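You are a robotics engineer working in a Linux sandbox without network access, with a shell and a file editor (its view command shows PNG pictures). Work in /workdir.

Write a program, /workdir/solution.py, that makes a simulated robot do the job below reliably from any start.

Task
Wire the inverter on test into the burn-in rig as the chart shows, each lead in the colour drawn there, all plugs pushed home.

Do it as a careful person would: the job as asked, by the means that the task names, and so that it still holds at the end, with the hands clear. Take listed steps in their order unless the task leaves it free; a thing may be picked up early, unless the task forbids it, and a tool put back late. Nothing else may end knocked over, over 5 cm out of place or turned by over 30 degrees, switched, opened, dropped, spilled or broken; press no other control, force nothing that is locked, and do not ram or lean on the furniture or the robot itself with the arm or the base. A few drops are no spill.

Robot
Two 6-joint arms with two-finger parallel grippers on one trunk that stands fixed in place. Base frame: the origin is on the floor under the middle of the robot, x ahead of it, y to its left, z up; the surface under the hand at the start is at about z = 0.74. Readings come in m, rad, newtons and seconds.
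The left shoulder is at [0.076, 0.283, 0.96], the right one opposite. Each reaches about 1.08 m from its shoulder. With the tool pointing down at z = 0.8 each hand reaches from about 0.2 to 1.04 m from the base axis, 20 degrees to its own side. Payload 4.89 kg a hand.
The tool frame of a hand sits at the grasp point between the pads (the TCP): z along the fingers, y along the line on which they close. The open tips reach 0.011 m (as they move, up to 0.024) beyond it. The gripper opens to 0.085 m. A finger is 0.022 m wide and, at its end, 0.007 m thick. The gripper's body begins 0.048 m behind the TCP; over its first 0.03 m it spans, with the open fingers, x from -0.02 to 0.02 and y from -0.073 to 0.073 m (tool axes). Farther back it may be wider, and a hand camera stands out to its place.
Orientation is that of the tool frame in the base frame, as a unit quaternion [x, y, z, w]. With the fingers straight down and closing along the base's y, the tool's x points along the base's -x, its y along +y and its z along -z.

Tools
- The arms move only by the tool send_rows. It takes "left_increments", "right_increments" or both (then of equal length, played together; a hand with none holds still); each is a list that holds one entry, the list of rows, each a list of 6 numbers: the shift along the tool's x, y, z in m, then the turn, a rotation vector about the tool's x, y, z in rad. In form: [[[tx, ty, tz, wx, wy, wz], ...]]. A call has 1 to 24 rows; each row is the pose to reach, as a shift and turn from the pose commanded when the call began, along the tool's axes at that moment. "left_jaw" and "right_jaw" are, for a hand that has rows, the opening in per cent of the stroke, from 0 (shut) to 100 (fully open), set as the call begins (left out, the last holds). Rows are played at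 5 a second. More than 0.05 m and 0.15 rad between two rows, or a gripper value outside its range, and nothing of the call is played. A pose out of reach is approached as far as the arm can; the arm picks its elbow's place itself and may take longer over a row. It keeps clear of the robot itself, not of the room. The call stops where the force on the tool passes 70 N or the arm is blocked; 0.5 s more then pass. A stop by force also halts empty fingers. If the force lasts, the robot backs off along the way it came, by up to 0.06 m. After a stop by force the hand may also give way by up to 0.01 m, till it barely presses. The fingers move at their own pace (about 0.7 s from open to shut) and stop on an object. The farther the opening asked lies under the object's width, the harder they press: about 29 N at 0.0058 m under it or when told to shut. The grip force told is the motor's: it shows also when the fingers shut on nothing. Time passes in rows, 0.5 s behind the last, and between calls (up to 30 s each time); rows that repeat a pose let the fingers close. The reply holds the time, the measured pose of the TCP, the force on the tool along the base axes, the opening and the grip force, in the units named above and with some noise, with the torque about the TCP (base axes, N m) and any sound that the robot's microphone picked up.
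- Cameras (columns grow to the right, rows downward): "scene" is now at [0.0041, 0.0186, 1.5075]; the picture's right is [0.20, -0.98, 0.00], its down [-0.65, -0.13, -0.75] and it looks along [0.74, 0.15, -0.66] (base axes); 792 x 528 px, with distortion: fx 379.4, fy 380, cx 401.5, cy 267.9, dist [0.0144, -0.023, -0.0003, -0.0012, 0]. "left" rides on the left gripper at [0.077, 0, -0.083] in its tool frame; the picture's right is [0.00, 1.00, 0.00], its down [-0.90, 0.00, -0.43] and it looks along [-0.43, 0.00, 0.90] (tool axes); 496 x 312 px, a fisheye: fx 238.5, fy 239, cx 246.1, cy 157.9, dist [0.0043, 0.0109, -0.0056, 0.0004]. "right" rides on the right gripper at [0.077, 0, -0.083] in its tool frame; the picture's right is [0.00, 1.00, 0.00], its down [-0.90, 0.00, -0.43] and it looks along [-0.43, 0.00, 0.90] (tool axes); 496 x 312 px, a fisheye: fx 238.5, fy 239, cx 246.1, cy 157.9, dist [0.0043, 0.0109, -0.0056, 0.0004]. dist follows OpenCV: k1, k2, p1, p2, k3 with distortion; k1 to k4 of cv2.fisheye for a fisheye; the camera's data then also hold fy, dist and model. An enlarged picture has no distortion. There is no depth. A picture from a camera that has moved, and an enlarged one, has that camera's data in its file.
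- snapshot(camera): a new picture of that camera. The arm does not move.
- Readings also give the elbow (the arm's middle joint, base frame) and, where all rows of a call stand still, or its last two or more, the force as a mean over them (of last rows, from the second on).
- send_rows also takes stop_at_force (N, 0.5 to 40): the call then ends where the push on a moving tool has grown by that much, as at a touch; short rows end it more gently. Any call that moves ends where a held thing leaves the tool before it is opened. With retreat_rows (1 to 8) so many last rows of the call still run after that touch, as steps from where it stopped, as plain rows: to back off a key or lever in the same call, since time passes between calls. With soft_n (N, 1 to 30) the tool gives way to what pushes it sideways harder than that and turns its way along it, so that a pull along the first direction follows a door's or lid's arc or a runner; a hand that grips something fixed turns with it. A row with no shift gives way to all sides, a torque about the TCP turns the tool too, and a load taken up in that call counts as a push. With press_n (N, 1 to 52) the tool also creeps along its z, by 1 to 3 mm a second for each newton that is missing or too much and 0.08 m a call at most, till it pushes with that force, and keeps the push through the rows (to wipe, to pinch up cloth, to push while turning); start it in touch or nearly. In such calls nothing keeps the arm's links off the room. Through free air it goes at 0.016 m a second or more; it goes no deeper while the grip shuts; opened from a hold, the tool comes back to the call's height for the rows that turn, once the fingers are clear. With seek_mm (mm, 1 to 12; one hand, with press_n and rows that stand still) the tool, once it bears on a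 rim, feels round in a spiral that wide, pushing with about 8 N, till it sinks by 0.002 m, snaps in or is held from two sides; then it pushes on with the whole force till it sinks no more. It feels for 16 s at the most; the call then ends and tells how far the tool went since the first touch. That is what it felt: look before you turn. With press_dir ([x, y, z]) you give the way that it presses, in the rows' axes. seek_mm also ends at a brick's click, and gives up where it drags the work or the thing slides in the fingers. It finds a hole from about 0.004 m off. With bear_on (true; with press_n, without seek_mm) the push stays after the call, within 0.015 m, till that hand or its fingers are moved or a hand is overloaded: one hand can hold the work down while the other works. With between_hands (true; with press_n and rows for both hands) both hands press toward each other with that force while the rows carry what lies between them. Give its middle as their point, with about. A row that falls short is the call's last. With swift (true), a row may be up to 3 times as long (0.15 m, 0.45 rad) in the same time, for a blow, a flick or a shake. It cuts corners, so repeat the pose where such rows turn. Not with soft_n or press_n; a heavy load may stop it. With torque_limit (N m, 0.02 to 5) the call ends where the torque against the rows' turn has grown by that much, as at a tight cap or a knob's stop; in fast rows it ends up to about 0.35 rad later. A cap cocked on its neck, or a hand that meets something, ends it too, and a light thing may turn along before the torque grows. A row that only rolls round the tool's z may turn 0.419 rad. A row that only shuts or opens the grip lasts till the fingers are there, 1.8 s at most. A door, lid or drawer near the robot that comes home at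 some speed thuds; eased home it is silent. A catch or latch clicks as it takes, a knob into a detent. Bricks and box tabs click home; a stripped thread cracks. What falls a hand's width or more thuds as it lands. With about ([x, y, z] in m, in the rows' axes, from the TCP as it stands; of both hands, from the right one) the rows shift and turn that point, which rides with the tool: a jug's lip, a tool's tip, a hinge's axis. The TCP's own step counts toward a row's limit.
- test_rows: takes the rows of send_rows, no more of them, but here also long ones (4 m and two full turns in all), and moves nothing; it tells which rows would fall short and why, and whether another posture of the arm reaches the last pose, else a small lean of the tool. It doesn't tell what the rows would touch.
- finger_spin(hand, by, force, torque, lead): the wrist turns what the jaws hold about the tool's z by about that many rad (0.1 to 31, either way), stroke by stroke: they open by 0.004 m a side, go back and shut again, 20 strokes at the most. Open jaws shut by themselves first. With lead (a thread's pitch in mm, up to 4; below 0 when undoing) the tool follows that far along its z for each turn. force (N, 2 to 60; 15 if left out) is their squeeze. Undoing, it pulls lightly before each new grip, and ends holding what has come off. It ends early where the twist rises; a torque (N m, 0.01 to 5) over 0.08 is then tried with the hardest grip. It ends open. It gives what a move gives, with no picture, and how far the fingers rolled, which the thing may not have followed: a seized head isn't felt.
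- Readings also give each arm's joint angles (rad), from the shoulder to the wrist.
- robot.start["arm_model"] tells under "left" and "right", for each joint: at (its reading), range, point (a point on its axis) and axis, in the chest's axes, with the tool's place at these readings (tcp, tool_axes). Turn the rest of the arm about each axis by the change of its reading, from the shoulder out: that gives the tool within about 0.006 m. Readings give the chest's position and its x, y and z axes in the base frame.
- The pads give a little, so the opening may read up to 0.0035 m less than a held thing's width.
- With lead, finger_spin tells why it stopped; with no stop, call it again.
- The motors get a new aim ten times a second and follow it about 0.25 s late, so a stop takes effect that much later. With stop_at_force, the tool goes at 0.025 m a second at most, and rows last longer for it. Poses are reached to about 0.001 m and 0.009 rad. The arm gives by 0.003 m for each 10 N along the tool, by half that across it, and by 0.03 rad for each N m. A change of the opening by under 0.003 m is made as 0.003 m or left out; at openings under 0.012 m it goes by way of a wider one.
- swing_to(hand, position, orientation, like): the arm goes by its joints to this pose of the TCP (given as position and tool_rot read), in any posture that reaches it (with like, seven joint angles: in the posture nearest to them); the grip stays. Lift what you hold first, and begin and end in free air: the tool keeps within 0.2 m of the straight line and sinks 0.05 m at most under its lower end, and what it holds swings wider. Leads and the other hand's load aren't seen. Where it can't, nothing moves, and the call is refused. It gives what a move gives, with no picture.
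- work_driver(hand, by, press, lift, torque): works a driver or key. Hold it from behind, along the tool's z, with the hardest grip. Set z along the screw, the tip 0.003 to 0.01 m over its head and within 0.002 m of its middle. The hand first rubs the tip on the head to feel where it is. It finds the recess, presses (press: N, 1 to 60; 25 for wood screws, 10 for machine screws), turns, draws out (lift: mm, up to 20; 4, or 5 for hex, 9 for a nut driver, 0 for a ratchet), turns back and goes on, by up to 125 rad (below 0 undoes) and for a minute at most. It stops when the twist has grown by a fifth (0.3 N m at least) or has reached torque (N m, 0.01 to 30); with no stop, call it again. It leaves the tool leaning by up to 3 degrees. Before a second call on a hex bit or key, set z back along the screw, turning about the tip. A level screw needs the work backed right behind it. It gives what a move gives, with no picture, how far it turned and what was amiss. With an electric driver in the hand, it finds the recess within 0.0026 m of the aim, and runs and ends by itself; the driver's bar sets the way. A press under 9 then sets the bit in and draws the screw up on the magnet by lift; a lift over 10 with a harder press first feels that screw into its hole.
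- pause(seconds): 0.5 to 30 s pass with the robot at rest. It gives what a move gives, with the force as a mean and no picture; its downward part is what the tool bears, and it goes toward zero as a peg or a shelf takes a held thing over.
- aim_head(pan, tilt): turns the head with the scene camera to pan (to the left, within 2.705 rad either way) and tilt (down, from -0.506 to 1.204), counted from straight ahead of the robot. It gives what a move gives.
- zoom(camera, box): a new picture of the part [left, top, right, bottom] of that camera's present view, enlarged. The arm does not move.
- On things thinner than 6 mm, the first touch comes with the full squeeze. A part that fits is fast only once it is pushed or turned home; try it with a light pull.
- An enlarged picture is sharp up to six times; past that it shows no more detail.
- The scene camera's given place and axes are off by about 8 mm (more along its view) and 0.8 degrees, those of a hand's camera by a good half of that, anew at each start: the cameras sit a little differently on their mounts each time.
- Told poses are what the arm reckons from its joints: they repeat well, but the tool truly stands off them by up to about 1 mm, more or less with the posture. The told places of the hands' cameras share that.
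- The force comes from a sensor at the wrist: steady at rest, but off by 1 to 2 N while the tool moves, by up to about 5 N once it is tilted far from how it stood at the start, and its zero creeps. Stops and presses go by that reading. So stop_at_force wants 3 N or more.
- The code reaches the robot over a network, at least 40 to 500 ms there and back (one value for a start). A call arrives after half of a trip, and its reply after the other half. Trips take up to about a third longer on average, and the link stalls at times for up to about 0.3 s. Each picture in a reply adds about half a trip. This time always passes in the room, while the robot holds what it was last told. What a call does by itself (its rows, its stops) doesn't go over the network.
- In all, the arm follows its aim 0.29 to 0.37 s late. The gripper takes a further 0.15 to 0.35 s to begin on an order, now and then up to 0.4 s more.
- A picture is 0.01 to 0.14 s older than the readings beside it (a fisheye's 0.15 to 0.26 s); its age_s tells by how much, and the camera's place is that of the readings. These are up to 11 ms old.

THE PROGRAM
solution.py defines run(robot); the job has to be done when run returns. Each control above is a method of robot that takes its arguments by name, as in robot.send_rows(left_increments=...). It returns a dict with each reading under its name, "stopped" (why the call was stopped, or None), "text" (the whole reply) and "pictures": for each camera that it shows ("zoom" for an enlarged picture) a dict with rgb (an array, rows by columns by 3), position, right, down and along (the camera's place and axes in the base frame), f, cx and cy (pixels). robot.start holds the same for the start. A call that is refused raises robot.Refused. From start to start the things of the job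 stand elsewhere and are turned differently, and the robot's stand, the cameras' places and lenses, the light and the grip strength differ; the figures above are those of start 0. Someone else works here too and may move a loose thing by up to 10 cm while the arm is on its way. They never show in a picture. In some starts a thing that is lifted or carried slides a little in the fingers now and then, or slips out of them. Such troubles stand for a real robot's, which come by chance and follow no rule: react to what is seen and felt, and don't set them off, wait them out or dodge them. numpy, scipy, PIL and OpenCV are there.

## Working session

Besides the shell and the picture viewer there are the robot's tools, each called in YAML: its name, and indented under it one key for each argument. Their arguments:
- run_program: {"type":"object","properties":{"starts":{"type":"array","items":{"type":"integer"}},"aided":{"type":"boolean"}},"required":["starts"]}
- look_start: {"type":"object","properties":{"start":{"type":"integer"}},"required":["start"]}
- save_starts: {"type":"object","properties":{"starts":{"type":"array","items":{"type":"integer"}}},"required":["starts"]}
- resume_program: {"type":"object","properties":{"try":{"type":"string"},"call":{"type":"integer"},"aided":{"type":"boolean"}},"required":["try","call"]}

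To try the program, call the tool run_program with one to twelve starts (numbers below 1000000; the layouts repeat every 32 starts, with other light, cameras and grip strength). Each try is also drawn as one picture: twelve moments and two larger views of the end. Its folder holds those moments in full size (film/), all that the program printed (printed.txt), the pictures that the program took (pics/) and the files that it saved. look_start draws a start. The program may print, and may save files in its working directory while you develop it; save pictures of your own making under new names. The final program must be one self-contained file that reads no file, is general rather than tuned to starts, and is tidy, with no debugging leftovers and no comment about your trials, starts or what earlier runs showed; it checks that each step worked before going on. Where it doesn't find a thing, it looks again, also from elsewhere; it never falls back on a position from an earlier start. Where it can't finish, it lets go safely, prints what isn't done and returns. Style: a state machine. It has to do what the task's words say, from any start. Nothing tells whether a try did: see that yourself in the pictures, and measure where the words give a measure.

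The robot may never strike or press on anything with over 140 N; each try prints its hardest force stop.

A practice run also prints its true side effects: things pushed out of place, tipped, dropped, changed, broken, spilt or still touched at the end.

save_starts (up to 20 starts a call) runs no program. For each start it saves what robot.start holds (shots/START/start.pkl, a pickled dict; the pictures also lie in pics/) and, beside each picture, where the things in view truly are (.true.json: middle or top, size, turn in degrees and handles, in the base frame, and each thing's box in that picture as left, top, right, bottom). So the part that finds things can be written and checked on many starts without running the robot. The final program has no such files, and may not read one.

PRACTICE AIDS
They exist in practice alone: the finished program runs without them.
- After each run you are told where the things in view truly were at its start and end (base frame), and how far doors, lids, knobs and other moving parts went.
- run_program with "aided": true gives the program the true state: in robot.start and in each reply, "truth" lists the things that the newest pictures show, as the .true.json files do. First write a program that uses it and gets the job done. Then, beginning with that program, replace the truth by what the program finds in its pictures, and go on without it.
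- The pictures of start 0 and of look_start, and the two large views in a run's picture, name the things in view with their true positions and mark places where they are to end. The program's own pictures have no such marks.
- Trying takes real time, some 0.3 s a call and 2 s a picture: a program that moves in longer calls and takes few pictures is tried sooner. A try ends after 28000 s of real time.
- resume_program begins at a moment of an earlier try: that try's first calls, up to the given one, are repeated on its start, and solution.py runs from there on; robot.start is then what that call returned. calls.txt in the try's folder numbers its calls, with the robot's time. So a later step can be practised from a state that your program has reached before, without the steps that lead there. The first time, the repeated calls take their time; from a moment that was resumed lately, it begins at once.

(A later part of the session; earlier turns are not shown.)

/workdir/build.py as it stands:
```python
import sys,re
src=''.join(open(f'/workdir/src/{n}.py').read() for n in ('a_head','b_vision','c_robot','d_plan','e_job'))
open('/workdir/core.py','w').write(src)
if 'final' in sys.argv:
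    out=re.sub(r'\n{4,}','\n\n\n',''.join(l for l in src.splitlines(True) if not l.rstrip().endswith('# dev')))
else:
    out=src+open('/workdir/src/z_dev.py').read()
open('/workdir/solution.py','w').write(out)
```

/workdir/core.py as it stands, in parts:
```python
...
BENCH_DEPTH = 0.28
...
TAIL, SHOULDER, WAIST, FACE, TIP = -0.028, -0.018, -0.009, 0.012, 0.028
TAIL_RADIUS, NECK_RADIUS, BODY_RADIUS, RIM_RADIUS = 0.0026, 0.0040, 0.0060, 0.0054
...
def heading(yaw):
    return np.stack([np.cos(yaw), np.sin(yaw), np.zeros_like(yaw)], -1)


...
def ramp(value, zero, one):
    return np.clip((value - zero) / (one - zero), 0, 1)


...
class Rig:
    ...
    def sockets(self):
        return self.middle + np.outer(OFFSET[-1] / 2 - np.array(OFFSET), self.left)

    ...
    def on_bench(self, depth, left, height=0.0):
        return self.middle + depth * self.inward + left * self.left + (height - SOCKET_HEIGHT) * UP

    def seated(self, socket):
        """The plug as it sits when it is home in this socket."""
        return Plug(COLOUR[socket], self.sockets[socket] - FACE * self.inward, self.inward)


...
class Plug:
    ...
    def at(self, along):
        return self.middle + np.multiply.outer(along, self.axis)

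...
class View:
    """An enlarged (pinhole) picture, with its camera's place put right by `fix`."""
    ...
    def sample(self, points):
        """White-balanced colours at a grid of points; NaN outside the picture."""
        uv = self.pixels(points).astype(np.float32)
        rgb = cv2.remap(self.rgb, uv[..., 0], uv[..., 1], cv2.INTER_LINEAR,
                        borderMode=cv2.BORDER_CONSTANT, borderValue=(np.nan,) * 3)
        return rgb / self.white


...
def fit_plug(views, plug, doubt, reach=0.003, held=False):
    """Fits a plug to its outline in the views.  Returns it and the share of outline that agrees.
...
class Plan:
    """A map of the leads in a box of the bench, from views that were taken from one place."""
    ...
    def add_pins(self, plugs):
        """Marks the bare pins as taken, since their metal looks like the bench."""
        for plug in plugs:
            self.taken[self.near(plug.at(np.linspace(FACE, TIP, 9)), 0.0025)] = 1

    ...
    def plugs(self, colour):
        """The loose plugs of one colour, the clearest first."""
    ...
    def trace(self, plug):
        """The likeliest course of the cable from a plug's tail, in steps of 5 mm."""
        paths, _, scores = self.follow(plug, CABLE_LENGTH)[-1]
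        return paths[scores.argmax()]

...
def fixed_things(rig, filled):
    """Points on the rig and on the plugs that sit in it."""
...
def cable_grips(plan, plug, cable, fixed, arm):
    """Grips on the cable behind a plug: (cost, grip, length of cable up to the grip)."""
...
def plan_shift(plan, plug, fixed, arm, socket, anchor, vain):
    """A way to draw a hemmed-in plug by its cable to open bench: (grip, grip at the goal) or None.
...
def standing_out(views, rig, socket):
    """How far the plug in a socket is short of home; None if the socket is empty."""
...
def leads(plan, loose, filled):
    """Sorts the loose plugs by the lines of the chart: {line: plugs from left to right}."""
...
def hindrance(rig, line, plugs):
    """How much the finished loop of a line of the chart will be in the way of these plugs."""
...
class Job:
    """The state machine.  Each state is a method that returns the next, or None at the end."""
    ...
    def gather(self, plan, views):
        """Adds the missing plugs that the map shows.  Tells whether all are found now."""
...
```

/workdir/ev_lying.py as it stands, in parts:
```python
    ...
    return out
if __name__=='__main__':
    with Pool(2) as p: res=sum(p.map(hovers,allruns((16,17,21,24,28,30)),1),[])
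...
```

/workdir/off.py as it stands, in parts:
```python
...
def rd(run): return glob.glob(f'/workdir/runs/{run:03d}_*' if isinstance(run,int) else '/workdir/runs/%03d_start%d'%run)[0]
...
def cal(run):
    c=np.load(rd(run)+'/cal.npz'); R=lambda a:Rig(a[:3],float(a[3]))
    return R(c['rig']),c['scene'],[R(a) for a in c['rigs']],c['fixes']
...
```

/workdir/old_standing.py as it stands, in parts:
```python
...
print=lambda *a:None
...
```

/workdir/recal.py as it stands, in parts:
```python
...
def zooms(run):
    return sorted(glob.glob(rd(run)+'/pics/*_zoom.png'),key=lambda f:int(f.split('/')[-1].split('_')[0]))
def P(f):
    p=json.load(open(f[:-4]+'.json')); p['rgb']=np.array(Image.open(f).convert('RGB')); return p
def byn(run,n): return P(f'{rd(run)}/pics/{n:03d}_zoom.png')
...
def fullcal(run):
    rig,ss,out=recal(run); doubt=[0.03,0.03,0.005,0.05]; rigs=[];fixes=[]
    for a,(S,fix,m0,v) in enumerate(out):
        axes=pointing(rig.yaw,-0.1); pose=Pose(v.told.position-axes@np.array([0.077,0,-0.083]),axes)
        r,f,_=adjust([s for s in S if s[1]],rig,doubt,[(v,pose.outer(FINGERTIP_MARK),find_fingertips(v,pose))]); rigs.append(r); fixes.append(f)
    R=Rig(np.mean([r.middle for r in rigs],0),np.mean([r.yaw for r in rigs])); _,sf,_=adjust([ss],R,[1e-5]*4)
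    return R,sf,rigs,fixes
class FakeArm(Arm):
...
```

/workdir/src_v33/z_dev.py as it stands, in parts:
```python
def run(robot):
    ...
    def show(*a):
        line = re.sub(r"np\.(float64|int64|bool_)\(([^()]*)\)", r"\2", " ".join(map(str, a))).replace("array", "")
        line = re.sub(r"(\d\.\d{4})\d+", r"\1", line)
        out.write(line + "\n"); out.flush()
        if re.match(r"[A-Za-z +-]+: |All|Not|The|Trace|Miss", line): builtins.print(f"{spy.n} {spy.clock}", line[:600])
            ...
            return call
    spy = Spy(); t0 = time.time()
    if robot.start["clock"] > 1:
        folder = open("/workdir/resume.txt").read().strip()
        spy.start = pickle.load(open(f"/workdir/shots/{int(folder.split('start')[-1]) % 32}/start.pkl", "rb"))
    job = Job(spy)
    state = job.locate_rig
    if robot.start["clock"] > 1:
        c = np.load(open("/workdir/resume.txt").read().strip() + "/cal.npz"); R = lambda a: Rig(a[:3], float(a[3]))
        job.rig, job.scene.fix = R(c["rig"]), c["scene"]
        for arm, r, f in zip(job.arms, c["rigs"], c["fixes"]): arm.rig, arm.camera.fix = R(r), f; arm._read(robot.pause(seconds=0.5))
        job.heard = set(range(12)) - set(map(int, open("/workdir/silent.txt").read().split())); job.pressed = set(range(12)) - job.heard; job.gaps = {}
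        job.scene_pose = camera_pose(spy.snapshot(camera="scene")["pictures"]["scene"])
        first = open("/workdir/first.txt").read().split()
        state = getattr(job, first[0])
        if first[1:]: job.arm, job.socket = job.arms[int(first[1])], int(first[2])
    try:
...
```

```bash
cd /workdir && cat > seq.py <<'E'
import sys
from recal import *
core.print=lambda *a:None
run=tuple(map(int,sys.argv[1].split(':'))); R,sf,rigs,fixes=fullcal(run)
np.savez(rd(run)+'/cal.npz',rig=[*R.middle,R.yaw],scene=sf,rigs=[[*r.middle,r.yaw] for r in rigs],fixes=fixes)
y0,y1=map(float,sys.argv[2].split(',')); ims=[]
for n in map(int,sys.argv[3:]):
    views=[View(byn(run,k),sf) for k in (n,n+1,n+2)]
    ys=np.arange(y0,y1,-0.0008); xs=np.arange(0.05,-0.27,-0.0008)
    pts=R.on_bench(xs[:,None,None],ys[None,:,None],BODY_RADIUS)
    rgb=views[0].sample(pts)
    for v in views[1:]: rgb=np.where(np.isnan(rgb),v.sample(pts),rgb)
    im=np.clip(np.nan_to_num(rgb)*200,0,255).astype(np.uint8).copy()
    cv2.putText(im,str(n),(3,390),0,0.7,(255,255,0),2); ims.append(im)
show(ims)
E
python seq.py 33:123 0.07,-0.35 48 263 298 316 348 381 400 420 438 457 476 677
```

```text
(no output)
```

View /workdir/v/a.png

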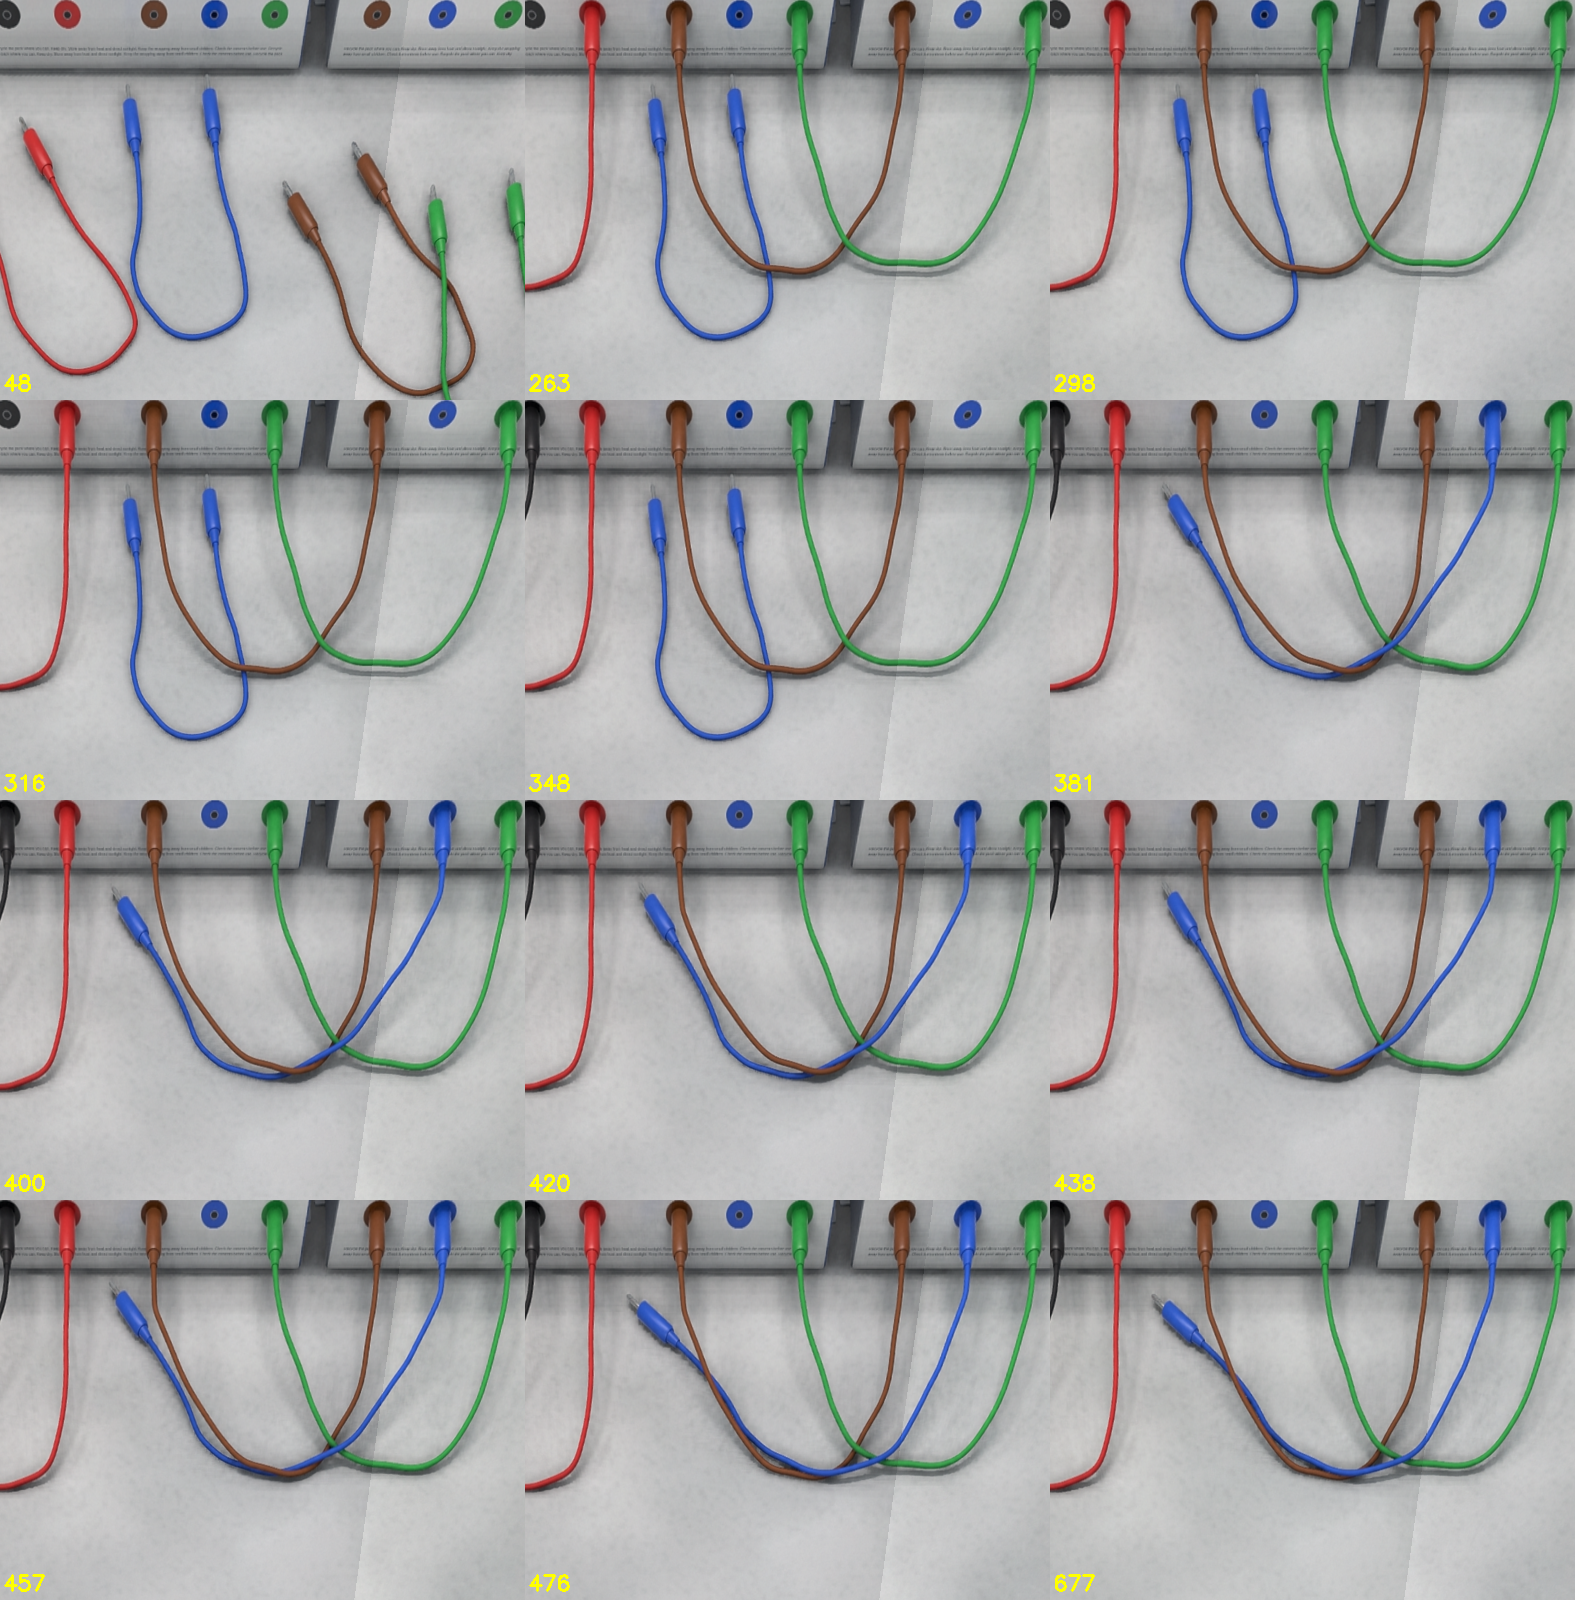

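```bash
cd /workdir && python build.py >/dev/null; cat > dr.py <<'E'
import sys
from recal import *
run=(33,123); R,sf,rigs,fixes=cal(run)
def load(run,n,a,colour,near):
    R,sf,rigs,fixes=cal(run); rig=rigs[a]
    v=View(byn(run,n),fixes[a]); left=(v.eye-rig.middle)@rig.left
    spot=rig.on_bench(-BENCH_DEPTH/2,left); plan=Plan([v],rig,spot-0.17,spot+0.17,0.001)
    p=min(plan.plugs(colour),key=lambda p:np.linalg.norm(p.middle[:2]-near)); p,_=fit_plug([v],p,[0.002,0.002,0.0002,0.1,0.005]); plan.add_pins([p])
    return v,rig,plan,p
def sketch(v,rig,plan,p,shift,n):
    rgb=np.clip(np.nan_to_num(v.sample(plan.points))*200,0,255).astype(np.uint8)
    im=cv2.resize(rgb[::-1,::-1].copy(),None,fx=1.5,fy=1.5)
    def px(q):
        i=(q[:2]-plan.low)/plan.step; return (int(1.5*(rgb.shape[1]-1-i[1])),int(1.5*(rgb.shape[0]-1-i[0])))
    for q in plan.trace(p)[:30]: cv2.circle(im,px(q),1,(255,255,0),-1)
    if shift:
        for g,c in zip(shift,((0,255,0),(255,0,255))):
            cv2.line(im,px(g.point-0.011*heading(g.yaw)),px(g.point+0.011*heading(g.yaw)),c,2)
        cv2.arrowedLine(im,px(shift[0].point),px(shift[1].point),(0,255,255),1)
    cv2.putText(im,str(n),(3,20),0,0.7,(255,255,0),2); return im
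if __name__=='__main__':
    ims=[];draws=[]
    for n in (390,410,429,447,466,485):
        a=0
        v,rig,plan,p=load(run,n,a,'blue',[0.74,0.02])
        vain=[pt for m,pt in draws if np.linalg.norm(m-p.middle)<0.012]
        filled=set(range(12))-{7,0,2}
        s=plan_shift(plan,p,fixed_things(rig,filled),FakeArm(a),rig.sockets[7],rig.seated(10).at(TAIL),vain)
        draws.append((p.middle,s[0].point if s else p.middle))
        print(n,p.middle,np.degrees(p.yaw),len(vain),[(round(float(c),2),round(l,3),round(float(g.yaw),2)) for c,g,l in cable_grips(plan,p,plan.trace(p)[:30],fixed_things(rig,filled),FakeArm(a))])
        ims.append(sketch(v,rig,plan,p,s,n))
    show(ims)
E
python dr.py
```

```text
shift plan 11.27 Grip(point=array([ 0.7009, -0.0102,  0.747 ]), yaw=np.float64(0.558576236935692), tilt=0.0, opening=0.018) Grip(point=array([ 0.6409, -0.0002,  0.747 ]), yaw=np.float64(0.519200900358841), tilt=0.0, opening=0.018)
390 [0.7419 0.0147 0.747 ] 30.571657424895324 0 [(9.41, 0.02, 0.56), (9.95, 0.03, 0.51), (10.89, 0.04, 0.46), (10.64, 0.05, 0.43), (10.28, 0.06, 0.38), (10.75, 0.06, -2.76), (10.02, 0.07, 0.36), (10.51, 0.07, -2.78), (9.7, 0.08, 0.51), (10.13, 0.08, -2.63), (9.89, 0.09, 0.72), (10.23, 0.09, -2.42), (9.87, 0.1, 0.85), (10.16, 0.1, -2.29), (11.36, 0.11, 1.06), (11.57, 0.11, -2.08), (12.75, 0.12, 1.25), (12.88, 0.12, -1.89)]
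shift plan 14.3 Grip(point=array([ 0.7079, -0.0049,  0.747 ]), yaw=np.float64(0.5570210133178348), tilt=0.0, opening=0.018) Grip(point=array([0.6479, 0.0051, 0.747 ]), yaw=np.float64(0.4941948206481708), tilt=0.0, opening=0.018)
410 [0.7401 0.0152 0.747 ] 31.91529250498216 1 [(9.46, 0.01, 0.56), (10.61, 0.02, 0.56), (11.35, 0.03, 0.51), (11.69, 0.04, 0.46), (11.84, 0.05, 0.43), (10.78, 0.06, 0.38), (11.25, 0.06, -2.76), (10.03, 0.07, 0.38), (10.5, 0.07, -2.76), (9.7, 0.08, 0.51), (10.13, 0.08, -2.63), (9.49, 0.09, 0.68), (9.84, 0.09, -2.46), (10.27, 0.1, 0.83), (10.56, 0.1, -2.31), (12.06, 0.11, 1.07), (12.26, 0.11, -2.07), (12.86, 0.12, 1.28), (12.97, 0.12, -1.86)]
shift plan 14.64 Grip(point=array([ 0.6562, -0.0326,  0.747 ]), yaw=np.float64(0.3713080227517161), tilt=0.0, opening=0.018) Grip(point=array([ 0.5962, -0.0626,  0.747 ]), yaw=np.float64(0.8192049048613352), tilt=0.0, opening=0.018)
429 [0.7424 0.0134 0.747 ] 31.30090557672606 2 [(10.61, 0.02, 0.55), (12.65, 0.03, 0.5), (11.99, 0.04, 0.45), (11.23, 0.05, 0.42), (10.77, 0.06, 0.37), (11.25, 0.06, -2.77), (9.52, 0.07, 0.37), (10.0, 0.07, -2.77), (9.59, 0.08, 0.47), (10.03, 0.08, -2.67), (9.48, 0.09, 0.66), (9.85, 0.09, -2.49), (9.88, 0.1, 0.88), (10.15, 0.1, -2.27), (10.87, 0.11, 1.1), (11.06, 0.11, -2.05), (13.14, 0.12, 1.21), (13.29, 0.12, -1.94)]
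shift plan 18.58 Grip(point=array([ 0.6485, -0.0344,  0.747 ]), yaw=np.float64(0.5250165414489827), tilt=0.0, opening=0.018) Grip(point=array([ 0.5885, -0.1244,  0.747 ]), yaw=np.float64(0.5250165414489827), tilt=0.0, opening=0.018)
447 [0.7441 0.0152 0.747 ] 29.812709450653497 3 [(10.6, 0.02, 0.52), (13.85, 0.03, 0.5), (15.19, 0.04, 0.45), (14.83, 0.05, 0.4), (12.58, 0.06, 0.4), (13.05, 0.06, -2.75), (10.83, 0.07, 0.42), (11.29, 0.07, -2.72), (10.01, 0.08, 0.53), (10.42, 0.08, -2.62), (10.19, 0.09, 0.71), (10.54, 0.09, -2.43), (11.07, 0.1, 0.84), (11.36, 0.1, -2.3), (12.75, 0.11, 0.99), (12.98, 0.11, -2.15), (17.55, 0.12, 1.23), (17.68, 0.12, -1.92)]
466 [0.745  0.0161 0.747 ] 33.75543745647557 4 [(14.21, 0.02, 0.54), (14.25, 0.03, 0.51), (17.5, 0.04, 0.49), (16.64, 0.05, 0.44), (14.59, 0.06, 0.44), (13.13, 0.07, 0.41), (13.6, 0.07, -2.73), (10.5, 0.08, 0.5), (10.93, 0.08, -2.64), (10.28, 0.09, 0.66), (10.65, 0.09, -2.48), (10.67, 0.1, 0.84), (10.96, 0.1, -2.3), (16.36, 0.11, 1.03), (16.57, 0.11, -2.11), (19.44, 0.12, 1.19), (19.59, 0.12, -1.95)]
485 [0.7381 0.0175 0.747 ] 45.7790632029666 5 [(16.6, 0.03, 0.75), (11.33, 0.04, 0.67), (9.97, 0.05, 0.6), (9.21, 0.06, 0.55), (9.75, 0.07, 0.5), (10.18, 0.07, -2.64), (10.51, 0.08, 0.57), (10.91, 0.08, -2.57), (10.68, 0.09, 0.67), (11.04, 0.09, -2.47), (10.57, 0.1, 0.83), (10.86, 0.1, -2.31), (10.65, 0.11, 0.99), (10.88, 0.11, -2.15), (10.6, 0.12, 1.02), (10.82, 0.12, -2.12)]
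```

View /workdir/v/a.png

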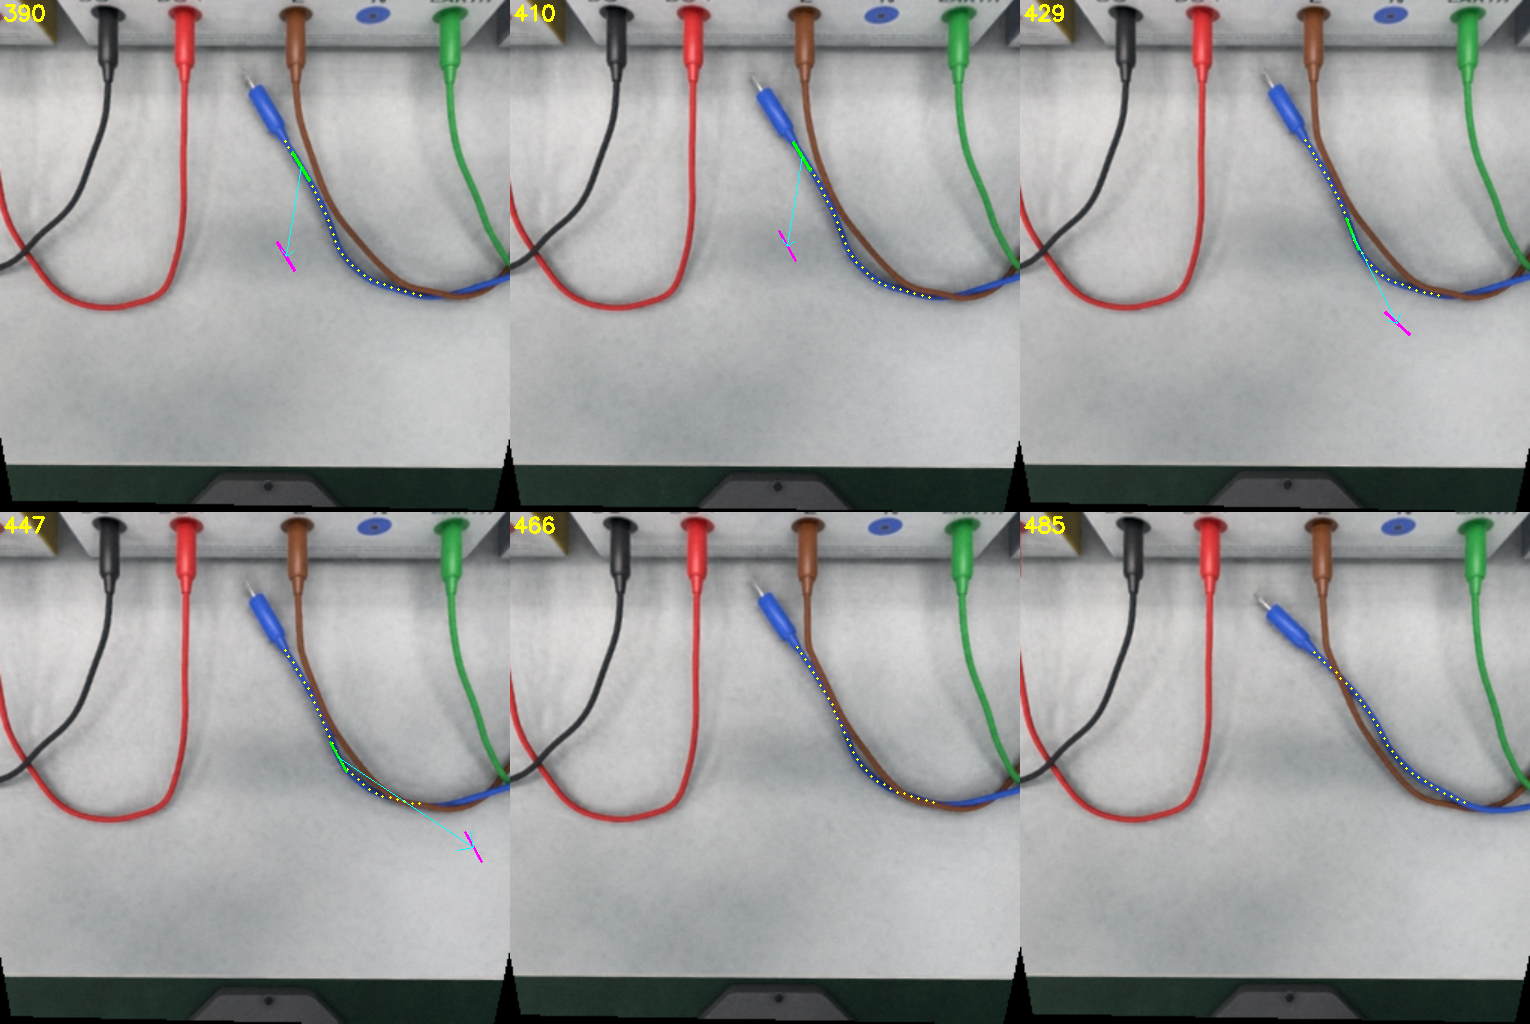

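```bash
cd /workdir && cat ev_all.py | head -40; cat > gh.py <<'E'
import sys
from recal import *
from multiprocessing import Pool
core.print=lambda *a:None
def surveys(run):
    fs=zooms(run); out=[]; k=11
    sc=[np.linalg.norm(np.array(json.load(open(f[:-4]+'.json'))['position'])[2]-1.5)<0.1 for f in fs]
    while k+2<len(fs):
        if all(sc[k:k+3]): out.append(fs[k:k+3]); k+=3
        else: k+=1
    return out
def one(run):
    try:
        if not glob.glob(rd(run)+'/cal.npz'):
            R,sf,rigs,fixes=fullcal(run); np.savez(rd(run)+'/cal.npz',rig=[*R.middle,R.yaw],scene=sf,rigs=[[*r.middle,r.yaw] for r in rigs],fixes=fixes)
        R,sf,_,_=cal(run); G=[];N=[]
        for s in surveys(run):
            views=[View(P(f),sf) for f in s]; G.append([np.nan if (g:=standing_out(views,R,i)) is None else 1e3*g for i in range(12)]); N.append(int(s[0].split('/')[-1].split('_')[0]))
        return run,np.array(G),N
    except Exception as e: return run,None,str(e)
if __name__=='__main__':
    runs=[(int(d.split('/')[-1][:3]),int(d.split('start')[-1])) for r in (28,30,33) for d in sorted(glob.glob(f'/workdir/runs/{r:03d}_*'))]
    with Pool(4) as p: res=p.map(one,runs)
    pickle.dump(res,open('gh.pkl','wb'))
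E
nproc; time python gh.py; python - <<'E'
import pickle,numpy as np
np.set_printoptions(precision=1,suppress=True,linewidth=220)
res=pickle.load(open('/workdir/gh.pkl','rb')); D=[]
for run,G,N in res:
    if G is None: print(run,N); continue
    for i in range(12):
        g=G[:,i]; g=g[np.isfinite(g)]
        if len(g)>1:
            d=g[1:]-g[0]; D+=list(d)
            if d.max()>0.7: print(run,i,g)
D=np.array(D); print(len(D),np.percentile(D,[1,10,50,90,99,99.9]))
E
```

```text
import sys,os
from recal import *
from old_standing import old_standing
from multiprocessing import Pool
core.print=lambda *a:None
cv2.setNumThreads(1)
def getcal(run):
    if not os.path.exists(rd(run)+'/cal.npz'):
        R,sf,rigs,fixes=fullcal(run)
        np.savez(rd(run)+'/cal.npz',rig=[*R.middle,R.yaw],scene=sf,rigs=[[*r.middle,r.yaw] for r in rigs],fixes=fixes)
    return cal(run)
def num(f): return int(f.split('/')[-1].split('_')[0])
def seats(run):
    try: R,sf,rigs,fixes=getcal(run)
    except Exception as e: return []
    fs=zooms(run); sc=[f for f in fs[1:] if json.load(open(f[:-4]+'.json'))['position'][2]>1.4]; out=[]
    for k in range(0,len(sc)-2,3):
        views=[View(P(f),sf) for f in sc[k:k+3]]
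        for i in range(12):
            o=old_standing(views,R,i); n=standing_out(views,R,i)
            if o is not None or n is not None: out.append((run,num(sc[k]),i,o,n,k+3>=len(sc)))
    return out
def allruns(ids): return [(int(d.split('/')[-1][:3]),int(d.split('start')[-1])) for d in sorted(glob.glob('/workdir/runs/0*')) if int(d.split('/')[-1][:3]) in ids]
if __name__=='__main__':
    with Pool(os.cpu_count()) as p: res=sum(p.map(seats,allruns((16,17,21,24,28,30)),1),[])
    pickle.dump(res,open('seats.pkl','wb'))
    o=np.array([r[3] for r in res],float)*1e3; n=np.array([r[4] for r in res],float)*1e3
    print(len(res),np.nanpercentile(o,[1,50,95,99]),np.nanpercentile(n,[1,50,95,99]),(o>1.5).sum(),(n>1.5).sum(),(o>2.5).sum(),(n>2.5).sum())
    for r,a,b in zip(res,o,n):
        if (a>1.5)!=(b>1.5) or (b>2.5 and r[5]): print(r[0],r[1],r[2],round(a,1),round(b,1),'LAST' if r[5] else '')
2
(28, 68) 2 [ 0.3  0.3  0.5  0.3 -0.1 -0.   2.7  0.4  0.3  0.3  0.3  0.2  3.4  0.1  0.1  0.1 -0.   0.1  0. ]
(28, 80) 4 [1.3 2.  0.6 0.6 0.6 0.6 0.6 0.4 0.3 0.4 0.4 0.3 0.5]
(28, 81) 1 [-0.5  0.4  0.4  0.4  0.4  0.4  0.4  0.4  0.4  0.4  0.4  0.4  0.9]
(30, 82) 0 [-0.7  0.   0.1  0.1  0.   0.1  0.1  0.1  0.1  0. ]
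(30, 83) 7 [-0.2  0.1 -0.1  0.5 -0.   0.3  0.4  0.3  0.4 -0.1  0.2]
(30, 85) 4 [-0.4  0.4  0.5  0.3  0.5  0.5  0.5  0.5  0.4  0.4  0.4  0.4]
(30, 91) 6 [0.2 0.4 0.4 0.5 0.4 0.5 0.5 0.3 0.3 0.4 0.9 0.8 0.8 1.  1.1 1.  1.1 1.1 1.1 1.1]
(33, 103) 11 [-0.3  0.4  0.4  0.3  0.4  0.4  0.4  0.4]
(33, 123) 6 [ 0.5  0.4  0.3  0.4  0.4  0.3  0.3  0.4  0.3 -0.3 -0.8  0.8  0.1  1.4  1.4  1.4  1.2  1.2  1.4  1.4  1.3  1.4  1.4  1.3  1.3  1.3  1.3  1.3]
(33, 127) 3 [0.4 0.5 1.  0.8 0.7 0.8 1.  1.2]
(33, 97) 6 [0.6 0.6 0.5 1.4 1.3 1.  1.  1.1 1.  1.  1.  1. ]
(33, 97) 9 [-0.2  0.4  0.3  0.4  0.5  0.5  0.6  0.6  0.6  0.6  0.6  0.6  0.6]
3401 [-1.1 -0.4  0.   0.3  0.8  1. ]
real	2m50.357s
user	5m28.452s
sys	0m1.806s
```

```bash
cd /workdir && cat > first.py <<'E'
from gh import *
cv2.setNumThreads(1)
def survey_of(run,s):
    R,sf,_,_=cal(run); views=[View(P(f),sf) for f in s]
    plan=Plan(views,R,R.on_bench(-0.36,-0.6),R.on_bench(0.05,0.6),0.001)
    j=Job.__new__(Job); j.rig,j.plan,j.loose=R,plan,[]
    j.gaps={i:g for i in range(12) if (g:=standing_out(views,R,i)) is not None}
    j.gather(plan,views); return j
def one(run):
    j=survey_of(run,surveys(run)[0]); return run,j.rig,leads(j.plan,j.loose,set())
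if __name__=='__main__':
    runs={}
    for r in (16,17,21,24,28,30,33):
        for d in sorted(glob.glob(f'/workdir/runs/{r:03d}_*')): s=int(d.split('start')[-1]); runs[s%32]=(r,s)
    print(len(runs))
    with Pool(2) as p: res=p.map(one,[runs[k] for k in sorted(runs)],1)
    pickle.dump(res,open('first.pkl','wb'))
E
time python first.py; cat > order.py <<'E'
from recal import *
res=pickle.load(open('first.pkl','rb'))
def hem(rig,line,plugs):
    t=np.array([rig.seated(i).at(TAIL) for i in line])
    return sum(ramp(np.linalg.norm((t-p.at(WAIST))[:,:2],axis=1).min(),0.06,0.03) for p in plugs)
for w in (0,0.5,1,1.5,2.5):
    T=np.zeros(2); bad=[]
    for run,rig,lines in res:
        H={(a,b):np.array([hindrance(rig,a,lines[b]),hem(rig,a,lines[b])]) for a,b in itertools.permutations(lines,2)}
        tot=min((sum(H[p] for p in itertools.combinations(o,2)) for o in itertools.permutations(lines)),key=lambda t:t[0]+(w-1e-3)*t[1])
        T+=tot
        if tot[1]>0.5: bad.append((run[1]%32,round(float(tot[1]),1)))
    print(w,T,bad)
E
python order.py
```

```text
32
0 [57.5096 24.9285] [(0, 1.1), (1, 1.0), (2, 0.9), (3, 0.6), (4, 1.5), (9, 0.5), (10, 1.3), (12, 1.8), (13, 0.6), (14, 1.0), (15, 1.2), (16, 0.9), (17, 1.2), (18, 1.0), (19, 1.1), (20, 0.8), (21, 1.7), (24, 1.3), (25, 0.8), (27, 1.1), (28, 1.2), (30, 1.3)]
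0.5 [59.351   9.7409] [(0, 1.1), (1, 1.0), (2, 0.9), (3, 0.6), (4, 1.5), (9, 0.5), (15, 0.9), (16, 0.9), (19, 0.8)]
1 [61.777   6.1807] [(1, 1.0), (2, 0.9), (9, 0.5), (16, 0.9), (19, 0.8)]
1.5 [61.777   6.1807] [(1, 1.0), (2, 0.9), (9, 0.5), (16, 0.9), (19, 0.8)]
2.5 [63.2566  5.4061] [(2, 0.9), (9, 0.5), (16, 0.9), (19, 0.8)]
real	1m46.289s
user	3m23.065s
sys	0m1.035s
```

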